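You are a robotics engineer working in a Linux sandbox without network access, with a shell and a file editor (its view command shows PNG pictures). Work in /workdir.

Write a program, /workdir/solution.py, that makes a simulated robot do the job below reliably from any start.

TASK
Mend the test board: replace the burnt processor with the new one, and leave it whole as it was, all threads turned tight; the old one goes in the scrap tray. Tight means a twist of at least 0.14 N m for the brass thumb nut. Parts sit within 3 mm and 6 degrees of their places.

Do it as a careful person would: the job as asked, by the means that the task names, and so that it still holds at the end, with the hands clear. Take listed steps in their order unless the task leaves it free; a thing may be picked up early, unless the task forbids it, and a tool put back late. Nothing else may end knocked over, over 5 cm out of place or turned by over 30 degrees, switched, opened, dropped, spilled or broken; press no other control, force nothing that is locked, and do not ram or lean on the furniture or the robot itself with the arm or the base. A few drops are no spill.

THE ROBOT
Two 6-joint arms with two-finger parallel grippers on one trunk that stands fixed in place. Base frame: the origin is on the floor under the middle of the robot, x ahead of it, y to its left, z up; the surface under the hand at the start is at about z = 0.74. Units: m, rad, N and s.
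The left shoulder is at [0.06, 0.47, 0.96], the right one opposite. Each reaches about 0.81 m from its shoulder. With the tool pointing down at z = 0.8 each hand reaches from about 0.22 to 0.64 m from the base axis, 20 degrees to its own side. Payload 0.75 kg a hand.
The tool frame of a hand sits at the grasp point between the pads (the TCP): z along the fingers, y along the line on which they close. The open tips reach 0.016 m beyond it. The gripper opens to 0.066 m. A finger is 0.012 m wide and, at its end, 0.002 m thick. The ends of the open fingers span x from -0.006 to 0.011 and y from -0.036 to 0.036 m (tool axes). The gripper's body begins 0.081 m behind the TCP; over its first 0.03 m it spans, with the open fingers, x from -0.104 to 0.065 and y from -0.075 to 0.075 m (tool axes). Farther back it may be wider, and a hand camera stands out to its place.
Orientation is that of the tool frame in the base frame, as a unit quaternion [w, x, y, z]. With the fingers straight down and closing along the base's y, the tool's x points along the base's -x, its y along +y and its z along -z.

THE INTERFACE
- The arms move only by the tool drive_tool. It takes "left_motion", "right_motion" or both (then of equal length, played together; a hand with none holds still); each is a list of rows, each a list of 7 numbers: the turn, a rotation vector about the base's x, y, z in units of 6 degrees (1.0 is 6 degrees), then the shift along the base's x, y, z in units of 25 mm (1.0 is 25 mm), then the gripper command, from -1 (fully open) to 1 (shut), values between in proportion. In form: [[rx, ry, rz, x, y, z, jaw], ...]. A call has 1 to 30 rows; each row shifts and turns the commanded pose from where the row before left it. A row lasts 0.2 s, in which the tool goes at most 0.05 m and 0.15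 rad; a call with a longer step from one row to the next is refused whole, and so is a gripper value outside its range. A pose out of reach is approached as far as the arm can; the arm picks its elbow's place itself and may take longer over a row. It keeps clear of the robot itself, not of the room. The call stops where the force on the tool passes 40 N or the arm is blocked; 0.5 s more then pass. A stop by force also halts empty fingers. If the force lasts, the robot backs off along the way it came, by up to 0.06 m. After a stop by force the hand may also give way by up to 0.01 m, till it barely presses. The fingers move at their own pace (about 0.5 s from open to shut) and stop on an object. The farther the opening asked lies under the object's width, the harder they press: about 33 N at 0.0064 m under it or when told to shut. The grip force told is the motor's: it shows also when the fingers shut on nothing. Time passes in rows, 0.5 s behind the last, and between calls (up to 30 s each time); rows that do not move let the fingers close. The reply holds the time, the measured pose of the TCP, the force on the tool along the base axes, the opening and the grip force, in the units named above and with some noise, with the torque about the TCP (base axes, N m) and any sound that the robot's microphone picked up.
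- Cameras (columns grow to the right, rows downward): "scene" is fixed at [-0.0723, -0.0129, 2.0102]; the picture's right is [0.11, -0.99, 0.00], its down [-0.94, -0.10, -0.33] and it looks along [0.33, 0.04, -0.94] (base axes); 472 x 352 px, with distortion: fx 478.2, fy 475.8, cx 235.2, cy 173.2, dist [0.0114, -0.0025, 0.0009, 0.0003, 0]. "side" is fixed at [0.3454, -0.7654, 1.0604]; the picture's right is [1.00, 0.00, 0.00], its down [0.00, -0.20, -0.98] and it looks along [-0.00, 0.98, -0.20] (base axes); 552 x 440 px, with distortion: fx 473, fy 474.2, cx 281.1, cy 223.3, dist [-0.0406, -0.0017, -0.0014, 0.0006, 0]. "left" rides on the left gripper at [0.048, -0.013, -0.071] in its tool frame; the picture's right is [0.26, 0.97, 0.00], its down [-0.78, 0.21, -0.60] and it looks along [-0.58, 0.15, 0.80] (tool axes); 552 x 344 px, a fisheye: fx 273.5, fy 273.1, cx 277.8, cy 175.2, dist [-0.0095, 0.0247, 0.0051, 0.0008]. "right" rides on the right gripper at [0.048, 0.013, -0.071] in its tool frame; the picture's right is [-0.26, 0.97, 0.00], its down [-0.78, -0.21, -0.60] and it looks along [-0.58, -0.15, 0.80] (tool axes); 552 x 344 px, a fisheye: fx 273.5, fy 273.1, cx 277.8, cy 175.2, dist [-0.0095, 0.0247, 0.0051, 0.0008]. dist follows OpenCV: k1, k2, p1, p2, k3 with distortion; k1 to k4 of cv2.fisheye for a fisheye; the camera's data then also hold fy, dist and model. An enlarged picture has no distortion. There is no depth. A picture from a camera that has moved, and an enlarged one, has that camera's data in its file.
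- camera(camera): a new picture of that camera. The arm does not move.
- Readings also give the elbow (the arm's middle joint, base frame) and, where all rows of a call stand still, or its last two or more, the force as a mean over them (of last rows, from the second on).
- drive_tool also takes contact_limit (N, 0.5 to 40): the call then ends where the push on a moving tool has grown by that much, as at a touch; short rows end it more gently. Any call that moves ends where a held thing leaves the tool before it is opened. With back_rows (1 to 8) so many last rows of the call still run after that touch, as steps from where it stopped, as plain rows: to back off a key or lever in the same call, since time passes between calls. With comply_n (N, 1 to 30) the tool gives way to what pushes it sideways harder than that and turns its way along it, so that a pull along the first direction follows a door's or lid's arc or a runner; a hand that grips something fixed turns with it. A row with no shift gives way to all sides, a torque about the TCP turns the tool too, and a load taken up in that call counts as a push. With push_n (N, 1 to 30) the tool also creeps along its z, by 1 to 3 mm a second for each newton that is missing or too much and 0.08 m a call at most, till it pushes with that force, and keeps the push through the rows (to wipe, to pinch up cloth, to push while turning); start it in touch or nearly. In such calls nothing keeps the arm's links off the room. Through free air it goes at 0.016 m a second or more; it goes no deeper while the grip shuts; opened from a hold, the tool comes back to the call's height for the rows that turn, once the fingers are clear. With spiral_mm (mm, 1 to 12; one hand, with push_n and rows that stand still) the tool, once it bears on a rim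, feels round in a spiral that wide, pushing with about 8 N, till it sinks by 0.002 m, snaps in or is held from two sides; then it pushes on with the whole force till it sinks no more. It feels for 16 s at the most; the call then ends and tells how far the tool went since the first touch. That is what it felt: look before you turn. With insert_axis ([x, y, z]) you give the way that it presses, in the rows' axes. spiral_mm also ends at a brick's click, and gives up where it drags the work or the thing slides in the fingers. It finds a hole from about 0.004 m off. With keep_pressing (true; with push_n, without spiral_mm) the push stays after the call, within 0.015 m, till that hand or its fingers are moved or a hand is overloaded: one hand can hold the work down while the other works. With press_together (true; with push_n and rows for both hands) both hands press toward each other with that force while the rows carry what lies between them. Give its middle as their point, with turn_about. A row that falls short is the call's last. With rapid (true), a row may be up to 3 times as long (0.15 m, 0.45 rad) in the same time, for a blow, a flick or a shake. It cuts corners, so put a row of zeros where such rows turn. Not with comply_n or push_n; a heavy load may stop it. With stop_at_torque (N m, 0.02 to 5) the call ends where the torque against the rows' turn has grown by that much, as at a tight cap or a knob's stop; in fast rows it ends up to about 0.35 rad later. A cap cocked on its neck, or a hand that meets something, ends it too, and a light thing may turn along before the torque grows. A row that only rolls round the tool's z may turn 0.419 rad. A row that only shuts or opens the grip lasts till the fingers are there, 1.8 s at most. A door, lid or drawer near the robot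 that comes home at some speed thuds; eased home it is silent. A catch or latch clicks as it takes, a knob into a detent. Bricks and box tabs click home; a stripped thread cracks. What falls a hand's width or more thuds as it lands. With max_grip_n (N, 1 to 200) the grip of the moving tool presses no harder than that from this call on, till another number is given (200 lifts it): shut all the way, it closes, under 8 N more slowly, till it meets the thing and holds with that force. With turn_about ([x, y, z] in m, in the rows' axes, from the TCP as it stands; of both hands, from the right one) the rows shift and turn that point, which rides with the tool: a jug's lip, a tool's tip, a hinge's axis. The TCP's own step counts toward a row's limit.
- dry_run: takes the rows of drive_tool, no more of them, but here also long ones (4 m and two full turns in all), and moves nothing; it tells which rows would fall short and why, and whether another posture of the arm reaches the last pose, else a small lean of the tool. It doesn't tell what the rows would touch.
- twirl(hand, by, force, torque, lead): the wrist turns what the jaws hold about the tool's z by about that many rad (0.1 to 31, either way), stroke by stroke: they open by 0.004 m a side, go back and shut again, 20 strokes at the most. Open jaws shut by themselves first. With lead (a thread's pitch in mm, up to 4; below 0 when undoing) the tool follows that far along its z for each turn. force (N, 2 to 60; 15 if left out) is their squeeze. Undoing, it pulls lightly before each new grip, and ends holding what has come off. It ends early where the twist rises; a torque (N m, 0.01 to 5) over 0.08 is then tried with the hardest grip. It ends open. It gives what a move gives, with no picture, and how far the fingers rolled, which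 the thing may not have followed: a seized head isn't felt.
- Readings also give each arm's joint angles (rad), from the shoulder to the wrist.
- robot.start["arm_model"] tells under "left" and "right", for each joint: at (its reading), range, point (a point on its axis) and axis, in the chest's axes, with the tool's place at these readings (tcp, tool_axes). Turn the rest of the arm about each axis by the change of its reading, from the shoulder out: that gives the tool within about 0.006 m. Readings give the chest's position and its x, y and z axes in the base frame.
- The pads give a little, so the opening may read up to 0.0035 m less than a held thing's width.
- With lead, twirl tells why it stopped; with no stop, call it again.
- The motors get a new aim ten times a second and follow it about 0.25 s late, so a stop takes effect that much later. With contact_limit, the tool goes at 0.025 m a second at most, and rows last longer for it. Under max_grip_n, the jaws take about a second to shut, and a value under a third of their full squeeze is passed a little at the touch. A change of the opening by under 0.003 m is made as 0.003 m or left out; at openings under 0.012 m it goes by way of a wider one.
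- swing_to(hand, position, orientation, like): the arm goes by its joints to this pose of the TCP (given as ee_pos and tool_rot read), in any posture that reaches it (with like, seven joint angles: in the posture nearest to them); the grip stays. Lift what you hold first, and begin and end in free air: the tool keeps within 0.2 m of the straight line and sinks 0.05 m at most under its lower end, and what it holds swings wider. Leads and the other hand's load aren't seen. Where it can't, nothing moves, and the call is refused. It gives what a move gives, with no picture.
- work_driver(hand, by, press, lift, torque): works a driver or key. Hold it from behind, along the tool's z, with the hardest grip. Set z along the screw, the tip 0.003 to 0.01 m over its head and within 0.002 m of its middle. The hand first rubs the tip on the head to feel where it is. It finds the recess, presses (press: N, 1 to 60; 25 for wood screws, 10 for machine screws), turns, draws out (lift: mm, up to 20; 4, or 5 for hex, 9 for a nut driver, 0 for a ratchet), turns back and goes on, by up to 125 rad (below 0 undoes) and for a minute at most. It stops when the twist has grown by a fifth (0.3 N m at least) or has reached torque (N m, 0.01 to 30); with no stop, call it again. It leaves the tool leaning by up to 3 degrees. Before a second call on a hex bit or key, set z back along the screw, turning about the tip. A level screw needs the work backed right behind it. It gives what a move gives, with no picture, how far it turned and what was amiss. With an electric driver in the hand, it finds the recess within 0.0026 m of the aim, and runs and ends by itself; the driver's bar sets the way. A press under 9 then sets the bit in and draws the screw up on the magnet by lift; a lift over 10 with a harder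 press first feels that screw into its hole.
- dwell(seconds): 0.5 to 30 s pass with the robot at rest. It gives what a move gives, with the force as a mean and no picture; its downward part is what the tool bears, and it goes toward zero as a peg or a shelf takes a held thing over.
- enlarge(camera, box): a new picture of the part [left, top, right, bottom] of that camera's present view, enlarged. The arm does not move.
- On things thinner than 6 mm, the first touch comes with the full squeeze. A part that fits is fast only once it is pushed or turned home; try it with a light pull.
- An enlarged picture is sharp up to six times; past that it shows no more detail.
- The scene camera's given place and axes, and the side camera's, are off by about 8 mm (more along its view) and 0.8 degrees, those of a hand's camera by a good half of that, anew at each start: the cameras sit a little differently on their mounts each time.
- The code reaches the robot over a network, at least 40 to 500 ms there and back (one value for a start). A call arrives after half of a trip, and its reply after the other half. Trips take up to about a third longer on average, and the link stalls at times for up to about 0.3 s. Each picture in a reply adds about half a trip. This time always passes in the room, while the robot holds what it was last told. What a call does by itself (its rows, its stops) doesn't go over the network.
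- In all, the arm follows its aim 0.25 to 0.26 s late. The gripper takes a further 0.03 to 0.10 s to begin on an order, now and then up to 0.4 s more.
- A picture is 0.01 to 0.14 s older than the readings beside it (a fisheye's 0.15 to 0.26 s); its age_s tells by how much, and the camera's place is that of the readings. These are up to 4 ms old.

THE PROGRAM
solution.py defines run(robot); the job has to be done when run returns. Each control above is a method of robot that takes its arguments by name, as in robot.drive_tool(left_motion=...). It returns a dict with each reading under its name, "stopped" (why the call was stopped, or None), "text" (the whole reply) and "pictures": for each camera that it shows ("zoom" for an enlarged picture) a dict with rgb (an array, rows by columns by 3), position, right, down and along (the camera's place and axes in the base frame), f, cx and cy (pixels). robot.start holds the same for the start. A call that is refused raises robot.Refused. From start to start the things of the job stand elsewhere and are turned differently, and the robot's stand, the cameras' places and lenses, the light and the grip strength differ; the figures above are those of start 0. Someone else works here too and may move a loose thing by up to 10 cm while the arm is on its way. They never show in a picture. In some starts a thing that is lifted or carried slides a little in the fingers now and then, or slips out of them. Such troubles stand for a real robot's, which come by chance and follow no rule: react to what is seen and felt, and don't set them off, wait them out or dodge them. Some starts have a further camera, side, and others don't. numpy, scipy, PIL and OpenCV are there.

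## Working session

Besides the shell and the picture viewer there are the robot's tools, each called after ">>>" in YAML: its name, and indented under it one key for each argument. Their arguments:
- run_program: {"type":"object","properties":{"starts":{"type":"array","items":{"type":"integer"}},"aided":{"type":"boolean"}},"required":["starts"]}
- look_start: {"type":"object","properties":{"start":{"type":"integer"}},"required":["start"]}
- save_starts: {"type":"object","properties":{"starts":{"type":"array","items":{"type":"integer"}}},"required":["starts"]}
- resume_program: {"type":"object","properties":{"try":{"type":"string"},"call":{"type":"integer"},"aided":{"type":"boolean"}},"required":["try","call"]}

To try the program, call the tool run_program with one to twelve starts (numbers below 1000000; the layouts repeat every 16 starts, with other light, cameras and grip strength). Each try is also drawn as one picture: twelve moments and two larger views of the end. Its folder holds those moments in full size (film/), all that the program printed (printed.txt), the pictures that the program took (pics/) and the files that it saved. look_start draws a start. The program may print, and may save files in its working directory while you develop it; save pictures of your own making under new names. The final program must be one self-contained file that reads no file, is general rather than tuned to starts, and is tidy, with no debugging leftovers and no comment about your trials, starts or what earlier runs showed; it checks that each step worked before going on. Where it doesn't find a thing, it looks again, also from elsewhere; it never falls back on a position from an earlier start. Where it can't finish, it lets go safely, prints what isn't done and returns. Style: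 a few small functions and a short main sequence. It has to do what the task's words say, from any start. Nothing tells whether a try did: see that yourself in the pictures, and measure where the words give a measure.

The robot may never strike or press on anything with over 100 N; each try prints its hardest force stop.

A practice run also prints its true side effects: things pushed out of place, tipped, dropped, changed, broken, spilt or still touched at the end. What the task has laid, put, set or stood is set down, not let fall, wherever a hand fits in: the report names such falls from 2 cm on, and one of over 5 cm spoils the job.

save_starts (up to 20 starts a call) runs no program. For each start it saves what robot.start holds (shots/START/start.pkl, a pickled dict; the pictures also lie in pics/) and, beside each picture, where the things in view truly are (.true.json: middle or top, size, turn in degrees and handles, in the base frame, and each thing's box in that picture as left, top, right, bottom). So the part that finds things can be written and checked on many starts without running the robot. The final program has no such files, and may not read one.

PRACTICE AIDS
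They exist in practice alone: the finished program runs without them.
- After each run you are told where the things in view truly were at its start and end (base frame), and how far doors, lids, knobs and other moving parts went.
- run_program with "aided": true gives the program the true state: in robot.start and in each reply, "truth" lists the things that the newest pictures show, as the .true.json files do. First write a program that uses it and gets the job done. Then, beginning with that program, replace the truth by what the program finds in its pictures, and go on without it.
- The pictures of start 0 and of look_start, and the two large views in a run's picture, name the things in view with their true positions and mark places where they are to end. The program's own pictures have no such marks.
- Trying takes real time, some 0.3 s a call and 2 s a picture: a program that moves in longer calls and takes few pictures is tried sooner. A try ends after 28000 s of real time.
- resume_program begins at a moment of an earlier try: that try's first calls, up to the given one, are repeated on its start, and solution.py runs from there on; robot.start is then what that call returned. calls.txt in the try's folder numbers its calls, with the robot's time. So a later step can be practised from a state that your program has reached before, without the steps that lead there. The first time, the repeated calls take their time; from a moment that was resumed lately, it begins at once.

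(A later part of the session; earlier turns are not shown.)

```bash
cd /workdir && wc -l src/*.py && cat src/a_base.py src/b_view.py
```

```text
  110 src/a_base.py
  230 src/b_view.py
  291 src/c_arm.py
  207 src/d_parts.py
  219 src/e_hand.py
  235 src/f_job.py
   95 src/z_dev.py
 1387 total
"""Replace the burnt processor of the test board.

All places are given in the board's frame: the origin lies under the middle of the socket,
x runs from the memory slots to the ports, y along the clamp bar, and z is the base's height.
The hand cameras track the print on the circuit board, which tells where the hands truly are.
"""
from copy import copy

import cv2
import numpy as np
from numpy.linalg import inv, norm
from scipy.ndimage import map_coordinates
from scipy.optimize import least_squares
from scipy.spatial.transform import Rotation

MM = 0.001
DEG = np.pi / 180
TABLE = 0.740
PCB = 0.754
PCB_SIDE = 0.170
TIP = 0.016
OPEN = 0.066
STROKE = 2.9


class Trouble(Exception):
    """A step that did not work."""


# ---------------------------------------------------------------- geometry

def frame(place=(0, 0, 0), turn=(0, 0, 0)):
    pose = np.eye(4)
    pose[:3, :3] = cv2.Rodrigues(np.array(turn, float))[0]
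    pose[:3, 3] = place
    return pose


def frame_of_axes(place, axes):
    return frame(place, Rotation.from_matrix(np.transpose(axes)).as_rotvec())


def upright(x, y, z, yaw=0.0):
    return frame((x, y, z), (0, 0, yaw))


def downward(x, y, z, yaw=0.0):
    """The tool with its fingers straight down; at yaw 0 they close along y."""
    return upright(x, y, z, yaw) @ np.diag([-1.0, 1, -1, 1])


def nudged(pose, shift=(0, 0, 0), turn=(0, 0, 0)):
    """The pose shifted, and turned about its own origin, along the fixed axes."""
    moved = frame(turn=turn) @ pose
    moved[:3, 3] = pose[:3, 3] + shift
    return moved


def raised(pose, height):
    return nudged(pose, (0, 0, height))


def at_height(pose, height):
    return raised(pose, height - pose[2, 3])


def apart(one, other):
    """How far two poses lie apart, seen from above."""
    return norm(one[:2, 3] - other[:2, 3])


def tilt_of(pose):
    return np.arccos(np.clip(pose[2, 2], -1, 1))


def gap(goal, pose):
    """The turn and the shift that lead from pose to goal."""
    turn = Rotation.from_matrix(goal[:3, :3] @ pose[:3, :3].T).as_rotvec()
    return np.r_[turn, goal[:3, 3] - pose[:3, 3]]


def carry(pose, points):
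    return np.asarray(points) @ pose[:3, :3].T + pose[:3, 3]


def yaw_of(pose):
    return np.arctan2(-pose[0, 1], pose[1, 1])


def wrapped(angle, period=2 * np.pi):
    return (angle + period / 2) % period - period / 2


def cuboid(length, width, low, high):
    return np.array([[x * length / 2, y * width / 2, z]
                     for z in (high, low) for x, y in ((1, 1), (-1, 1), (-1, -1), (1, -1))])


def cylinder(radius, low, high):
    angles = np.arange(24) * 15 * DEG
    return np.array([[radius * np.cos(a), radius * np.sin(a), z] for z in (high, low) for a in angles])


def finger(width, side, length=0.02):
    """The corners of the end of a finger in the tool frame."""
    tip = np.array([[x, y, 16] for x in (-1.5, 8.5) for y in (0, 1.6)]) * MM
    back = np.array([[x, y, -4] for x in (-8.5, 12.4) for y in (1.9, 10.6)]) * MM
    return (np.r_[tip, tip + (back - tip) * length / 0.02] + (0, width / 2, 0)) * (1, side, 1)


# ---------------------------------------------------------------- pictures

class View:
    """A picture with its lens and its camera's pose."""

    def __init__(self, picture):
        self.rgb = picture["rgb"].astype(np.float32)
        self.focus = np.array([picture["f"], picture.get("fy", picture["f"])])
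        self.centre = np.array([picture["cx"], picture["cy"]])
        self.model = picture.get("model")
        self.dist = picture.get("dist")
        self.pose = frame_of_axes(picture["position"], [picture[a] for a in ("right", "down", "along")])

    def project(self, points, pose=None):
        pose = self.pose if pose is None else pose
        local = (np.asarray(points) - pose[:3, 3]) @ pose[:3, :3]
        k = self.dist
        if self.model == "fisheye":
            radius = norm(local[..., :2], axis=-1, keepdims=True) + 1e-12
            angle = np.arctan2(radius, local[..., 2:])
            flat = local[..., :2] / radius * angle * np.polyval([k[3], k[2], k[1], k[0], 1], angle ** 2)
        else:
            flat = local[..., :2] / np.maximum(local[..., 2:], 1e-4)
            if self.model:
                flat = flat * np.polyval([k[1], k[0], 1], (flat ** 2).sum(-1, keepdims=True))
        return flat * self.focus + self.centre

    def scaled(self, factor):
        view = copy(self)
        view.rgb = cv2.resize(self.rgb, None, fx=factor, fy=factor, interpolation=cv2.INTER_AREA)
        view.focus, view.centre = self.focus * factor, (self.centre + 0.5) * factor - 0.5
        return view

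    def box_round(self, points):
        pixels = self.project(points)
        size = self.rgb.shape[1::-1]
        low = np.clip(pixels.min(0), 0, np.subtract(size, 40))
        return [int(v) for v in (*low, *np.clip(pixels.max(0), low + 40, size))]

    def silhouette(self, bodies):
        """The pixels that convex bodies cover."""
        mask = np.zeros(self.rgb.shape[:2], np.uint8)
        for corners in bodies:
            cv2.fillConvexPoly(mask, cv2.convexHull(np.rint(self.project(corners)).clip(-3000, 3000).astype(np.int32)), 1)
        return mask

    def flatten(self, grid, image=None):
        """The picture as it would lie on a grid of places; black where it shows nothing."""
        pixels = np.clip(self.project(grid), -9, 9999).astype(np.float32)
        return cv2.remap(self.rgb if image is None else image, pixels, None, cv2.INTER_CUBIC)


def grid(pose, half, step):
    """Square-spaced places on the xy plane of a pose; rows run along x."""
    along = np.arange(-round(half / step), round(half / step) + 1) * step
    return carry(pose, np.stack(np.broadcast_arrays(along[:, None], along[None, :], 0.0), -1))


def blurred(image, sigma):
    return cv2.GaussianBlur(image.astype(np.float32), (0, 0), sigma)


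def redness(rgb):
    return rgb[..., 0] - (rgb[..., 1] + rgb[..., 2]) / 2


def is_red(rgb):
    red, green, blue = np.moveaxis(rgb + 4, -1, 0)
    return (red > 1.25 * green) & (red > 1.15 * blue) & (green < 1.35 * blue)


def blobs(mask, places, bridge=1):
    """The smallest rectangles round the patches of a mask: (pose, length, width, fill)."""
    step = norm(places[1, 0] - places[0, 0])
    mask = cv2.morphologyEx(mask.astype(np.uint8), cv2.MORPH_CLOSE, np.ones((bridge, bridge)))
    found = []
    for contour in cv2.findContours(mask, cv2.RETR_EXTERNAL, cv2.CHAIN_APPROX_SIMPLE)[0]:
        corners = places[contour[:, 0, 1], contour[:, 0, 0]]
        (x, y), sides, angle = cv2.minAreaRect(corners[:, :2].astype(np.float32))
        if min(sides) > 2 * step:
            yaw = wrapped((angle + 90 * (sides[1] > sides[0])) * DEG, np.pi)
            fill = cv2.contourArea(cv2.convexHull(contour)) * step ** 2 / np.prod(sides)
            found.append((upright(x, y, corners[0, 2], yaw), max(sides) + step, min(sides) + step, fill))
    return found


def trace(score, corners, reach):
    """Points on the hull of corners, with the nearby places where the score falls most steeply."""
    hull = cv2.convexHull(corners.astype(np.float32), returnPoints=False)[:, 0]
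    first, second = hull, np.roll(hull, -1)
    lengths = norm(corners[second] - corners[first], axis=1)
    spots = np.linspace(0, lengths.sum(), 200, endpoint=False) + 0.5
    edge = np.minimum(np.searchsorted(np.cumsum(lengths), spots), len(hull) - 1)
    share = (1 - (np.cumsum(lengths)[edge] - spots) / lengths[edge])[:, None]
    mix = np.eye(len(corners))[first[edge]] * (1 - share) + np.eye(len(corners))[second[edge]] * share
    normals = (corners[second] - corners[first])[edge, ::-1] * (1, -1) / lengths[edge, None]
    steps = np.arange(-reach - 1, reach + 1.1, 0.5)
    probes = (mix @ corners)[:, None] + steps[None, :, None] * normals[:, None]
    profile = map_coordinates(score, [probes[..., 1], probes[..., 0]], order=1, cval=np.nan)
    fall = np.nan_to_num(profile[:, :-2] - profile[:, 2:])
    best = (fall * (1 - 0.5 * (steps[1:-1] / (reach + 1)) ** 2))[:, 1:-1].argmax(1) + 1
    before, peak, after = (fall[np.arange(len(best)), best + d] for d in (-1, 0, 1))
    offset = steps[best + 1] + np.clip((after - before) / (4 * (2 * peak - before - after) + 1e-6), -0.5, 0.5)
    seen = np.isfinite(profile[:, len(steps) // 2])
    sharp = seen & (peak > max(1.0, 0.2 * np.percentile(peak[seen], 70) if seen.any() else 0))
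    return mix[sharp], normals[sharp], ((mix @ corners) * normals).sum(1)[sharp] + offset[sharp], seen.sum()


def fit_outlines(scores, shapes, spread, reaches):
    """Fit convex outlines to the edges of score pictures.

    shapes(x) gives the corners in each picture; spread is how far x may lie from zero.
    Returns x and the share of the visible outline that lies on an edge.
    """
    x = np.zeros(len(spread))

    def misses(x):
        return np.concatenate([((mix @ corners) * normals).sum(1) - found
                               for corners, (mix, normals, found, _) in zip(shapes(x * spread), traces)])

    for reach in reaches:
        traces = [trace(score, corners, reach) for score, corners in zip(scores, shapes(x * spread))]
        soft = max(reach / 4, 0.7)
        x = least_squares(lambda x: np.r_[softened(misses(x), soft), 3 * soft * x], x, max_nfev=12).x
    return x * spread, (abs(misses(x)) < 1.5).sum() / max(sum(t[3] for t in traces), 60)


def softened(misses, scale):
    """Residuals whose squares grow only slowly beyond scale."""
    return np.sign(misses) * scale * np.sqrt(np.log1p((misses / scale) ** 2))


# ---------------------------------------------------------------- the board as a landmark

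MAP_STEP = 0.4 * MM
MAP = grid(upright(0, 0, PCB), 0.12, MAP_STEP)
PATCH = 16


def print_of(flat):
    """The fine print of the circuit board in a flattened picture, and where it is seen."""
    seen = cv2.morphologyEx(is_red(blurred(flat, 2.5)).astype(np.uint8), cv2.MORPH_CLOSE, np.ones((7, 7)))
    seen = cv2.erode(seen, np.ones((5, 5)))
    light = np.log(np.maximum(flat[..., 1] + 0.3 * flat[..., 0], 0) + 10)
    return np.clip(blurred(light, 1.0) - blurred(light, 3), -0.15, 0.15) * seen, seen


def match_print(view, known, reach):
    """Places on the board, and the pixels at which the view shows them."""
    fine, seen = print_of(view.flatten(MAP))
    known = np.pad(known, reach)
    pairs = []
    for row in range(PATCH, len(fine) - PATCH, PATCH):
        for col in range(PATCH, len(fine) - PATCH, PATCH):
            patch = np.s_[row - PATCH:row + PATCH + 1, col - PATCH:col + PATCH + 1]
            if seen[patch].mean() < 0.7:
                continue
            around = known[row - PATCH:row + PATCH + 1 + 2 * reach, col - PATCH:col + PATCH + 1 + 2 * reach]
            likeness = cv2.matchTemplate(around, fine[patch], cv2.TM_CCOEFF_NORMED)
            _, top, _, (j, i) = cv2.minMaxLoc(likeness)
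            if top > 0.35 and 0 < min(i, j) and max(i, j) < 2 * reach:
                sides = np.array([likeness[i - 1:i + 2:2, j], likeness[i, j - 1:j + 2:2]])
                peak = (i, j) + (sides[:, 1] - sides[:, 0]) / (4 * top - 2 * sides.sum(1) + 1e-9)
                pairs.append([row, col, *(peak - reach + (row, col))])
    if len(pairs) < 12:
        return None
    pairs = np.array(pairs)
    agree = cv2.findHomography(pairs[:, :2], pairs[:, 2:], cv2.RANSAC, 1 + reach / 60, maxIters=8000)[1]
    if agree is None or agree.sum() < 12:
        return None
    shown, true = (MAP[0, 0] + np.c_[p, np.zeros(len(p))] * MAP_STEP
                   for p in np.hsplit(pairs[agree[:, 0] > 0], 2))
    return true, view.project(shown)


class Bench:
    """The fixed camera, tied to the board, and the map of the board's print."""

    def __init__(self, robot):
        self.robot = robot
        self.base = self.shift = np.eye(4)

    def map_board(self):
        self.shift = np.eye(4)
        self.overview = self.look()
        self.base = self.shift = inv(self.outline_board())
        self.align()
        quarters = [self.zoom(carry(upright(x, y, PCB), cuboid(0.1, 0.1, 0, 0)))
                    for x in (-0.042, 0.042) for y in (-0.042, 0.042)]
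        prints, seen = zip(*(print_of(view.flatten(MAP)) for view in quarters))
        self.known = (sum(prints) / np.maximum(sum(seen), 1)).astype(np.float32)

    def look(self):
        view = View(self.robot.camera(camera="scene")["pictures"]["scene"])
        view.pose = self.shift @ view.pose
        return view

    def zoom(self, points):
        view = View(self.robot.enlarge(camera="scene", box=self.overview.box_round(points))["pictures"]["zoom"])
        view.pose = self.shift @ view.pose
        return view

    def outline_board(self):
        places = grid(upright(0.45, 0, PCB), 0.6, 2.5 * MM)
        reds = blobs(is_red(self.overview.flatten(places)), places, bridge=7)
        squares = [(abs(length - PCB_SIDE) + abs(width - PCB_SIDE) + 0.03 * (1 - fill), pose)
                   for pose, length, width, fill in reds]
        miss, pose = min(squares, key=lambda s: s[0], default=(1, None))
        if miss > 0.04:
            raise Trouble("the test board is not in sight")
        return upright(pose[0, 3], pose[1, 3], 0, wrapped(yaw_of(pose), np.pi / 2))

    def align(self):
        """Correct the camera's pose so that the circuit board's outline fits."""
        self.overview.pose = self.shift @ self.overview.pose
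        slab = cuboid(PCB_SIDE, PCB_SIDE, -1.6 * MM, 0)
        view = self.zoom(carry(upright(0, 0, PCB), slab * 1.12))

        def lying(x):
            return frame(x[:3] + (0, 0, PCB), x[3:])

        x, match = fit_outlines([blurred(redness(view.rgb), 0.8)], lambda x: [view.project(carry(lying(x), slab))],
                                np.array([0.01, 0.01, 0.02, 0.01, 0.01, 0.05]), (10, 5, 3, 2))
        if match < 0.6:
            raise Trouble("the outline of the test board is hidden")
        correction = upright(0, 0, PCB) @ inv(lying(x))
        self.shift = correction @ self.shift
        self.overview.pose = correction @ self.overview.pose
```

```bash
cd /workdir && cat src/c_arm.py src/d_parts.py
```

```text
# ---------------------------------------------------------------- the arms

JOINTS = [0, 1, 3, 4, 5, 6]
STRAIGHT_ELBOW = 0.196


class Arm:
    """One arm: its joints' readings, their errors, and moves that allow for friction."""

    def __init__(self, robot, side, bench):
        self.robot, self.side, self.bench = robot, side, bench
        self.sign = 1 if side == "left" else -1
        model, chest = robot.start["arm_model"][side], np.array(robot.start["chest position"])
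        self.zero = np.array(model["at"])[JOINTS]
        self.points = np.array(model["point"])[JOINTS] + chest
        self.axes = np.array([a / norm(a) for a in np.array(model["axis"])[JOINTS]])
        self.limits = np.array(model["range"])[JOINTS] + np.outer([5, 1, 5, 5, 5, 6], (0.01, -0.01))
        self.limits[2, 0] = STRAIGHT_ELBOW + 0.2
        self.home = frame_of_axes(model["tcp"] + chest, model["tool_axes"])
        self.lens = View(robot.start["pictures"][side])
        self.mount = inv(self.home) @ self.lens.pose
        self.error = np.zeros(15)
        self.doubt = np.diag(np.r_[np.array([1.2, 1.2, 1.5, 2.5, 2.5, 4]) * DEG, np.array([20, 20, 4]) * MM,
                                   np.array([1.5, 1, 0.01]) * MM, np.array([0.5, 0.5, 0.01]) * DEG] ** 2)
        self.aim = None
        self.bias = np.zeros((2, 6))
        self.opening = OPEN
        self.read(robot.start)
        self.last_seen = self.joints
        self.ready = False

    def read(self, reply):
        self.reply = reply
        self.width = reply[self.side + "_grip_width"]
        turn = Rotation.from_quat(np.roll(reply[self.side + "_tool_rot"], -1)).as_rotvec()
        self.joints = self.descend_on(frame(reply[self.side + "_ee_pos"], turn),
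                                      np.array(reply[self.side + "_joint angles"])[JOINTS])[0]

    def chain(self, joints):
        """The tool's pose in the base frame, and how it turns and shifts with each joint."""
        pose, axes, points = np.eye(4), [], []
        for axis, point, angle in zip(self.axes, self.points, joints - self.zero):
            axes.append(pose[:3, :3] @ axis)
            points.append(carry(pose, point))
            link = frame(turn=axis * angle)
            link[:3, 3] = point - link[:3, :3] @ point
            pose = pose @ link
        pose = pose @ self.home
        return pose, np.c_[axes, np.cross(axes, pose[:3, 3] - points)].T

    def pose(self, joints=None, error=None):
        """Where the tool truly is, in the board's frame."""
        joints = self.joints if joints is None else joints
        error = self.error if error is None else error
        flange = self.bench.base @ self.chain(joints + error[:6])[0]
        return nudged(flange, error[6:9]) @ frame(error[9:12], error[12:])

    def descend_on(self, goal, joints):
        """Joint angles that bring the chain to a pose in the base frame, and the miss that is left."""
        for _ in range(25):
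            pose, jacobian = self.chain(joints)
            miss = gap(goal, pose)
            if norm(miss) < 2e-6:
                break
            step = np.linalg.solve(jacobian.T @ jacobian + 1e-5 * np.eye(6), jacobian.T @ miss)
            joints = joints + step / max(1, abs(step[:5]).max() / 0.4)
            joints[2] = max(joints[2], STRAIGHT_ELBOW + 0.05)
        return joints, norm(miss)

    def exact(self, goal):
        """The readings at which the tool truly has this pose, or None if it is out of reach."""
        goal = inv(self.bench.base) @ nudged(goal @ inv(frame(self.error[9:12], self.error[12:])), -self.error[6:9])
        offset = goal[:2, 3] - self.points[0, :2]
        heading = np.arctan2(offset[1], offset[0]) * self.axes[0, 2]
        joints, miss = self.descend_on(goal, np.array([heading, 0.5, 1.4, 0, 1.3, 0]))
        joints -= self.error[:6]
        joints[5] = np.clip(wrapped(joints[5]), *self.limits[5])
        inside = (joints >= self.limits[:, 0]).all() and (joints <= self.limits[:, 1]).all()
        return joints if inside and miss < 1e-4 else None

    def distance(self, places):
        return norm((places - carry(self.bench.base, self.points[0]))[..., :2], axis=-1)

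    def outward(self, pose):
        away = pose[:3, 3] - carry(self.bench.base, self.points[0])
        return away * (1, 1, 0) / norm(away[:2])

    def leaning(self, goal, lean, depth=TIP):
        """The goal, leaning outward about the point that lies so deep beyond the TCP."""
        pivot = frame((0, 0, depth))
        return nudged(goal @ pivot, turn=np.cross(self.outward(goal), (0, 0, lean))) @ inv(pivot)

    def lean_for(self, goal, depth=TIP):
        """The least lean with which the goal is within reach."""
        least, most = 0.0, 45 * DEG
        if self.exact(goal) is not None:
            return 0.0
        if self.exact(self.leaning(goal, most, depth)) is None:
            return np.inf
        for _ in range(8):
            lean = (least + most) / 2
            least, most = (lean, most) if self.exact(self.leaning(goal, lean, depth)) is None else (least, lean)
        return most

    def reaching(self, goal, depth=TIP):
        lean = self.lean_for(goal, depth)
        if lean == np.inf:
            raise Trouble(f"the {self.side} arm does not reach its goal")
        return self.leaning(goal, lean, depth)

    def solve(self, goal):
        return self.exact(self.reaching(goal))

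    def lead(self, joints, way=0):
        """The command at which the joints come to rest at these angles, when they arrive going this way."""
        reach = norm(self.chain(joints)[0][:2, 3] - self.points[0, :2])
        back, forth = self.bias + 1e-3 * np.array([[-2.2, -72 * reach, -13, -2.2, -3.8, -3],
                                                   [2.2, -8 * reach, 0, 2.2, 3.8, 3]])
        return joints + (back + forth) / 2 + way * (forth - back) / 2

    def swing(self, joints):
        """Go by the joints; unlike the rows, this names the command outright."""
        self.aim = self.lead(joints)
        pose = self.chain(self.aim)[0]
        self.read(self.robot.swing_to(hand=self.side, position=pose[:3, 3].tolist(),
                                      orientation=np.roll(Rotation.from_matrix(pose[:3, :3]).as_quat(), 1).tolist(),
                                      like=np.insert(joints, 2, 0).tolist()))

    def drive(self, aims):
        """Send joint commands as rows."""
        jaw = float(np.clip(1 - 2 * self.opening / OPEN, -1, 1))
        poses = [self.chain(aim)[0] for aim in (self.aim, *aims)]
        steps = [gap(after, before) / np.repeat([6 * DEG, 0.025], 3) for before, after in zip(poses, poses[1:])]
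        rows = []
        for step, before, after in zip(steps, (self.aim, *aims), aims):
            count = int(max(norm(step[:3]) / (1.4 if (after - before)[:5].any() else 3.8), norm(step[3:]) / 1.9)) + 1
            rows += [[*(step / count).tolist(), jaw]] * count
        for first in range(0, len(rows), 30):
            self.read(self.robot.drive_tool(**{self.side + "_motion": rows[first:first + 30]}))
            if self.reply["stopped"]:
                self.aim = self.joints
                raise Trouble(self.reply["stopped"])
        self.aim = aims[-1]

    def play(self, path):
        """Drive through joint waypoints, each joint aimed past its point by what its friction holds back."""
        at, way, aims = self.joints, np.zeros(6), []
        for joints in path:
            moving = abs(joints - at) > 0.0006
            way, at = np.where(moving, np.sign(joints - at), way), np.where(moving, joints, at)
            aims.append(self.lead(joints, way))
        self.drive(aims)

    def move(self, goal, stride=0.02):
        """Go to a pose along a straight line."""
        start, end = self.pose(), self.solve(goal)
        shift = goal[:3, 3] - start[:3, 3]
        count = int(max(norm(shift) / stride, abs(end - self.joints).max() / min(5 * stride, 0.1)) + 1)
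        path = []
        for share in np.arange(1, count) / count:
            between = self.pose(self.joints + share * (end - self.joints))
            between[:3, 3] = start[:3, 3] + share * shift
            path.append(self.solve(between))
        self.play(path + [end])

    def travel(self, goal, stride=0.03):
        """A long move; its rows let the command drift, so it is named anew at the end."""
        self.move(goal, stride)
        self.swing(self.joints)

    def grip(self, opening):
        self.opening = opening
        self.drive([self.aim])

    def roll(self, angle, step=0.35):
        """Turn the last joint alone to this angle."""
        count = int(abs(angle - self.aim[5]) / step) + 1
        self.drive(np.linspace(self.aim, np.r_[self.aim[:5], angle], count + 1)[1:])

    def relax(self):
        self.drive([np.r_[self.lead(self.joints)[:3], self.aim[3:]]])

    def trim(self, goal, across=0.6 * MM, up=1.0 * MM):
        """Take up what friction has left of a move, the last bit with the wrist alone."""
        end = self.solve(goal)
        for _ in range(4):
            miss = gap(self.pose(end), self.pose())
            if abs(miss[5]) < up and norm(miss[3:5]) < 2 * MM and norm(miss[:3]) < 1.2 * DEG:
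                break
            change = end - self.joints
            self.play([end])
            self.bias += 0.6 * np.clip(end - self.joints, -0.008, 0.008) * [change < -0.002, change > 0.002]
        self.relax()
        for _ in range(8):
            miss = gap(self.pose(end), self.pose())
            if norm(miss[3:5]) < across:
                return
            if norm(miss[3:5]) > 5 * MM:
                raise Trouble(f"the {self.side} hand is held back")
            self.drive([self.aim + 0.9 * self.by_wrist(miss)])

    def by_wrist(self, miss):
        """The turns of the wrist's joints that take up a miss sideways."""
        return np.r_[0, 0, 0, np.linalg.solve(self.chain(self.joints)[1][2:5, 3:], miss[2:5] * (0.5, 1, 1))]

    def sink(self, goal, press=3 * MM):
        """Go straight down toward a pose in short steps, until it is reached or the hand bears on something."""
        plan, steer, stalled = self.pose(), np.zeros(6), 0.0
        way = np.sign(np.round((self.solve(raised(plan, -0.01)) - self.joints) / 0.003))
        while self.pose()[2, 3] > goal[2, 3] + MM and stalled < press:
            before, plan = self.pose(), raised(plan, -2 * MM)
            self.drive([self.lead(self.solve(plan), way) + steer])
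            sunk = before[2, 3] - self.pose()[2, 3]
            stalled = 0.0 if sunk > MM else stalled + 2 * MM - sunk
            if sunk > MM:
                steer += 0.7 * self.by_wrist(gap(goal, self.pose()))

    def snap(self, box=None):
        """A picture from the hand, whole or enlarged, placed by the arm's present error."""
        if box is None:
            view = View(self.robot.camera(camera=self.side)["pictures"][self.side])
        else:
            view = View(self.robot.enlarge(camera=self.side, box=box)["pictures"]["zoom"])
        view.pose = self.pose() @ self.mount
        return view

    def box_round(self, points):
        self.lens.pose = self.pose() @ self.mount
        return self.lens.box_round(points)

    def locate(self):
        """Correct the arm's error by the board's print; tells whether the print was seen."""
        box = self.box_round(carry(upright(0, 0, PCB), cuboid(0.19, 0.19, 0, 0)))
        view = self.snap(box if max(box[2] - box[0], box[3] - box[1]) < 260 else None)
        travel = np.minimum(abs(self.joints - self.last_seen), 1.0)
        drift = 0.001 + 0.006 * travel[:5].max() + 0.005 * travel
        self.doubt += np.diag(np.r_[drift, [0.2 * MM] * 3, np.zeros(6)] ** 2)
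        self.last_seen = self.joints
        weight, start = np.linalg.cholesky(inv(self.doubt)).T, self.error
        pixel = view.focus[0] / self.lens.focus[0]
        for reach in (90 if self.doubt[6, 6] > 2e-4 else 30, 8, 3):
            pairs = match_print(view, self.bench.known, reach)
            if pairs is None:
                self.error = start
                return False
            fit = least_squares(lambda error: np.r_[
                softened((view.project(pairs[0], self.pose(error=error) @ self.mount) - pairs[1]).ravel() / pixel, 0.5) / 0.6,
                weight @ (error - start)], self.error, x_scale=0.01)
            self.error = fit.x
            view.pose = self.pose() @ self.mount
        self.doubt = inv(fit.jac.T @ fit.jac)
        return True

    def find_fingers(self):
        """Learn how the camera sits on the hand from the fingertips' outline at two openings."""
        shots = []
        for opening in (0.02, 0.055):
            self.grip(opening)
            view = self.snap([150, 40, 400, 240])
            shots += [(view, finger(self.width, side)) for side in (-1, 1)]
        scores = [-blurred(view.rgb.max(-1), 1.0) for view, _ in shots]

        def shapes(x):
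            return [view.project(corners, frame(x[:3], x[3:]) @ self.mount) for view, corners in shots]

        x, match = fit_outlines(scores, shapes, np.r_[[5 * MM] * 3, [0.15 * DEG] * 3], (45, 30, 20, 12, 6, 3, 2))
        if match > 0.45:
            self.mount = frame(x[:3], x[3:]) @ self.mount
        return match > 0.45

    def resting_place(self):
        return self.bench.base @ downward(0.3, 0.52 * self.sign, 1.02)

    def calibrate(self):
        """Tie the camera to the fingers, and the joints' readings to the board."""
        shoulder = carry(self.bench.base, self.points[0])[:2]
        facing = np.arctan2(-shoulder[1], -shoulder[0])

        def look_from(distance, height, turn):
            x, y = shoulder * max(distance / norm(shoulder), 1 - 0.56 / norm(shoulder))
            self.travel(downward(x, y, height, facing + turn))
            return True

        if not any(look_from(distance, 0.88, 0) and self.find_fingers() for distance in (0.22, 0.17, 0.27)):
            raise Trouble(f"the {self.side} camera does not see its fingers")
        self.opening = OPEN
        if not any([look_from(0.035, 0.91, turn) and self.locate() for turn in (0, -1.5, 1.5)]):
            raise Trouble(f"the {self.side} camera does not see the board")
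        self.ready = True


# ---------------------------------------------------------------- the parts

def log_colours(rgb):
    return 100 * np.moveaxis(np.log(np.maximum(rgb, 0) + 10), -1, 0)


def greenness(rgb):
    red, green, blue = log_colours(rgb)
    return np.maximum(green - np.maximum(red, blue), 0)


def yellowness(rgb):
    red, green, blue = log_colours(rgb)
    return np.maximum(np.minimum(red, green) - blue, 0)


def lightness(rgb):
    return log_colours(rgb).mean(0)


class Part:
    """A loose thing. Its frame lies in the middle of its underside; pose is where it was last seen."""
    carrying, sink, leeway = 0.792, 0.0, 3.5 * MM

    def __init__(self, name, pose):
        self.name, self.pose = name, pose

    def ground(self):
        """The place on which it rests."""
        corners = carry(self.pose, self.body)
        return upright(*(corners.min(0) + corners.max(0))[:2] / 2, max(corners[:, 2].min(), TABLE))

    def laid(self, place):
        return place

    def patches(self, view, places, tint, level, size):
        """The poses of the patches of a colour that have about this size."""
        mask = blurred(tint(view.flatten(places + (0, 0, self.middle))), 1.0) > level
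        return [raised(pose, -self.middle) for pose, length, width, fill in blobs(mask, places + (0, 0, self.middle), 5)
                if abs(length - size[0]) < size[2] and abs(width - size[1]) < size[2] and fill > 0.6]

    def fit(self, view, pose, shift, turn, hidden=()):
        """The pose near this one at which the part's edges fit the picture, and how well they do."""
        view = view.scaled(norm(pose[:3, 3] - view.pose[:3, 3]) / view.focus[0] / self.grain)
        score = blurred(self.tint(view.rgb), 1.0)
        score[cv2.dilate(view.silhouette(hidden), np.ones((7, 7))) > 0] = np.nan
        x, match = fit_outlines([score] * len(self.faces),
                                lambda x: [view.project(carry(pose @ frame(x[:3], x[3:]), face)) for face in self.faces],
                                np.r_[shift, turn], self.reaches)
        return pose @ frame(x[:3], x[3:]), match


class Nut(Part):
    """A fallen nut is tipped about its y axis: by a quarter turn it lies, by half a turn it stands on its head."""
    head, boss = cylinder(10.75 * MM, 8 * MM, 21 * MM), cylinder(5.5 * MM, 0, 8 * MM)
    centre = frame((0, 0, 14.5 * MM))
    body = np.r_[head, boss]
    middle, top, radius = 14 * MM, 21 * MM, 11 * MM
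    grain, reaches = 0.25 * MM, (12, 7, 4, 2)
    outline = np.array([[0.0, 0.0]])
    width, opening, carrying = 20.5 * MM, 36 * MM, 0.804

    def tint(self, rgb):
        return rgb[..., :2].min(-1) - rgb[..., 2] if self.tipping() < 1 else np.minimum(yellowness(rgb), 90)

    def tipping(self):
        return round(tilt_of(self.pose) / (np.pi / 2)) * np.pi / 2

    @property
    def faces(self):
        return [self.head[:24], self.head] if self.tipping() < 1 else [self.head, self.body]

    @property
    def sink(self):
        return 5 * MM if self.tipping() else 0.0

    @property
    def grips(self):
        return [self.grip(self.tipping(), yaw) for yaw in np.arange(0, 4, 2 if self.tipping() else 1) * np.pi / 2]

    def grip(self, tipping, yaw=0.0):
        """The grip across the head in which the tool points down when the nut is tipped by this angle."""
        return self.centre @ frame(turn=(0, -tipping, 0)) @ downward(0, 0, 11.5 * MM, yaw) @ frame(
            (-3 * MM * (tipping > 0), 0, 0))

    def tipped(self, place, tipping):
        """Its pose when it rests with its head over this place."""
        pose = place @ frame(turn=(0, tipping, 0)) @ inv(self.centre)
        return raised(pose, place[2, 3] - carry(pose, self.body)[:, 2].min())

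    def laid(self, place):
        return self.tipped(place, self.tipping())

    def attitude(self, view, spot):
        """An upright nut shows its plain top; a fallen one is told by its silhouette."""
        face = lightness(view.flatten(grid(raised(spot, self.top), 6 * MM, MM / 4)))
        if (blurred(face, 2) - blurred(face, 8)).std() < 3.5:
            return spot
        near = view.silhouette([carry(spot, cylinder(17 * MM, 0, self.top))])
        mask = near & (blurred(yellowness(view.rgb), 1.5) > 20)
        middle = np.argwhere(mask).mean(0)

        def likeness(pose):
            drawn = view.silhouette([carry(pose, self.head), carry(pose, self.boss)])
            drawn = np.roll(drawn, np.rint(middle - np.argwhere(drawn).mean(0)).astype(int), (0, 1))
            return (mask & drawn).sum() / (mask | drawn).sum()

        lying = [self.tipped(spot @ upright(0, 0, 0, yaw) @ frame((2.5 * MM, 0, 0)), np.pi / 2)
                 for yaw in np.arange(36) * 10 * DEG]
        return max([self.tipped(spot, np.pi), *lying], key=likeness)

    def sight(self, view, places):
        return [self.attitude(view, upright(*patch[:3, 3], yaw_of(self.pose)))
                for patch in self.patches(view, places, yellowness, 35, (0.025, 0.022, 0.008))]


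class Tray(Part):
    body = cuboid(0.110, 0.085, 0, 22 * MM)
    faces = [body]
    middle, top, radius = 14 * MM, 22 * MM, 70 * MM
    grain, reaches = 0.8 * MM, (12, 7, 4, 2)
    tint = staticmethod(yellowness)

    def sight(self, view, places):
        return self.patches(view, places, yellowness, 45, (0.113, 0.088, 0.014))


class Chip(Part):
    """At yaw 0 its gold corner lies toward -x, +y, as it does in the socket."""
    faces = [np.array([[x, y, z] for z in (0, 1.6)
                       for x, y in ((1, 1), (-0.5, 1), (-1, 0.5), (-1, -1), (1, -1))]) * (18.85, 18.85, 1) * MM]
    body = cuboid(38 * MM, 38 * MM, 0, 4.4 * MM)
    middle, top, radius = 1.6 * MM, 4.4 * MM, 27 * MM
    grain, reaches = 0.18 * MM, (18, 10, 5, 2)
    grips = [downward(0, 0, TIP + 1.6 * MM, quarter * np.pi / 2) @ frame((-3 * MM, 0, 0)) for quarter in range(4)]
    outline = body[:4, :2] * 0.7
    width, opening, sink, leeway = 28 * MM, 35 * MM, 5 * MM, 2 * MM
    tint = staticmethod(greenness)

    def __init__(self, name, pose, burnt):
        super().__init__(name, pose)
        self.burnt = burnt

    def sight(self, view, places):
        found = []
        for pose in self.patches(view, places, greenness, 14, (0.038, 0.037, 0.007)):
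            lid = np.median(view.flatten(grid(raised(pose, self.top), 12 * MM, MM)), axis=(0, 1))
            if (lid[0] > 1.35 * lid[2]) == self.burnt:
                turns = [pose @ upright(0, 0, 0, quarter * np.pi / 2) for quarter in range(4)]
                found.append(max(turns, key=lambda turned: np.percentile(yellowness(
                    view.flatten(grid(turned @ upright(-0.015, 0.015, MM), 4 * MM, MM / 2))), 90)))
        return found


class Block(Part):
    """At yaw 0 its fins and the slot for the bar run along y."""
    faces = [cuboid(1.3 * MM, 58 * MM, 34 * MM, 34 * MM)[:4] + (side * (7.7 + 3.44 * fin) * MM, 0, 0)
             for side in (-1, 1) for fin in range(7)]
    body = cuboid(58 * MM, 58 * MM, 0, 34 * MM)
    middle, top, radius = 34 * MM, 34 * MM, 41 * MM
    grain, reaches = 0.22 * MM, (5, 3, 2)
    grips = [downward(0, 0, 32 * MM, yaw) @ frame((-2.5 * MM, 0, 0)) for yaw in (-np.pi / 2, np.pi / 2)]
    outline = np.r_[body[:4, :2], [[0, 0.06], [0, -0.06], [0, 0]]]
    width, opening = 57.4 * MM, OPEN
    tint = staticmethod(lightness)

    def sight(self, view, places):
        """Match the stripes of the fins' tops, at every yaw."""
        step = norm(places[1, 0] - places[0, 0])
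        light = lightness(view.flatten(places + (0, 0, self.top)))
        ridges = np.clip(blurred(light, 0.3 * MM / step) - blurred(light, 1.4 * MM / step), -15, 15)
        best = (0.3, None)
        for yaw in yaw_of(self.pose) + np.arange(-90, 90, 1.5) * DEG:
            x, y, _ = np.moveaxis(abs(carry(upright(0, 0, 0, -yaw), grid(np.eye(4), 42 * MM, step))), -1, 0) / MM
            stripes = (np.cos((x - 7.7) * 2 * np.pi / 3.44) * (x > 5) * (x < 31) * (y < 29)).astype(np.float32)
            _, top, _, (col, row) = cv2.minMaxLoc(cv2.matchTemplate(ridges, stripes, cv2.TM_CCOEFF_NORMED))
            if top > best[0]:
                best = (top, upright(*places[row + len(x) // 2, col + len(x) // 2], yaw))
        return [] if best[1] is None else [best[1]]


SLOT = frame((0, 0, 6 * MM))


class Bar(Part):
    body = cuboid(13 * MM, 136 * MM, 0, 9 * MM)
    faces = [body]
    middle, top, radius = 5 * MM, 9 * MM, 69 * MM
    grain, reaches = 0.35 * MM, (12, 7, 4, 2)

    def tint(self, rgb):
        return -log_colours(rgb).max(0)


def free_room(view, places):
    """For each place, how far it lies inside the bare mat round the board."""
    step = norm(places[1, 0] - places[0, 0])
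    flat = view.flatten(places)
    colours = np.array([blurred(colour, 1.0) for colour in log_colours(flat)])
    steep = np.hypot(*np.gradient(colours, axis=(1, 2))).max(0) > 3.5
    _, labels = cv2.connectedComponents((~steep & flat.any(-1)).astype(np.uint8), connectivity=4)
    beside = labels[abs(abs(places[..., :2]).max(-1) - 0.115) < 0.008]
    mat = cv2.morphologyEx((labels == np.bincount(beside[beside > 0]).argmax()).astype(np.uint8),
                           cv2.MORPH_CLOSE, np.ones((3, 3)))
    return cv2.distanceTransform(np.pad(mat, 1), cv2.DIST_L2, 5)[1:-1, 1:-1] * step
```

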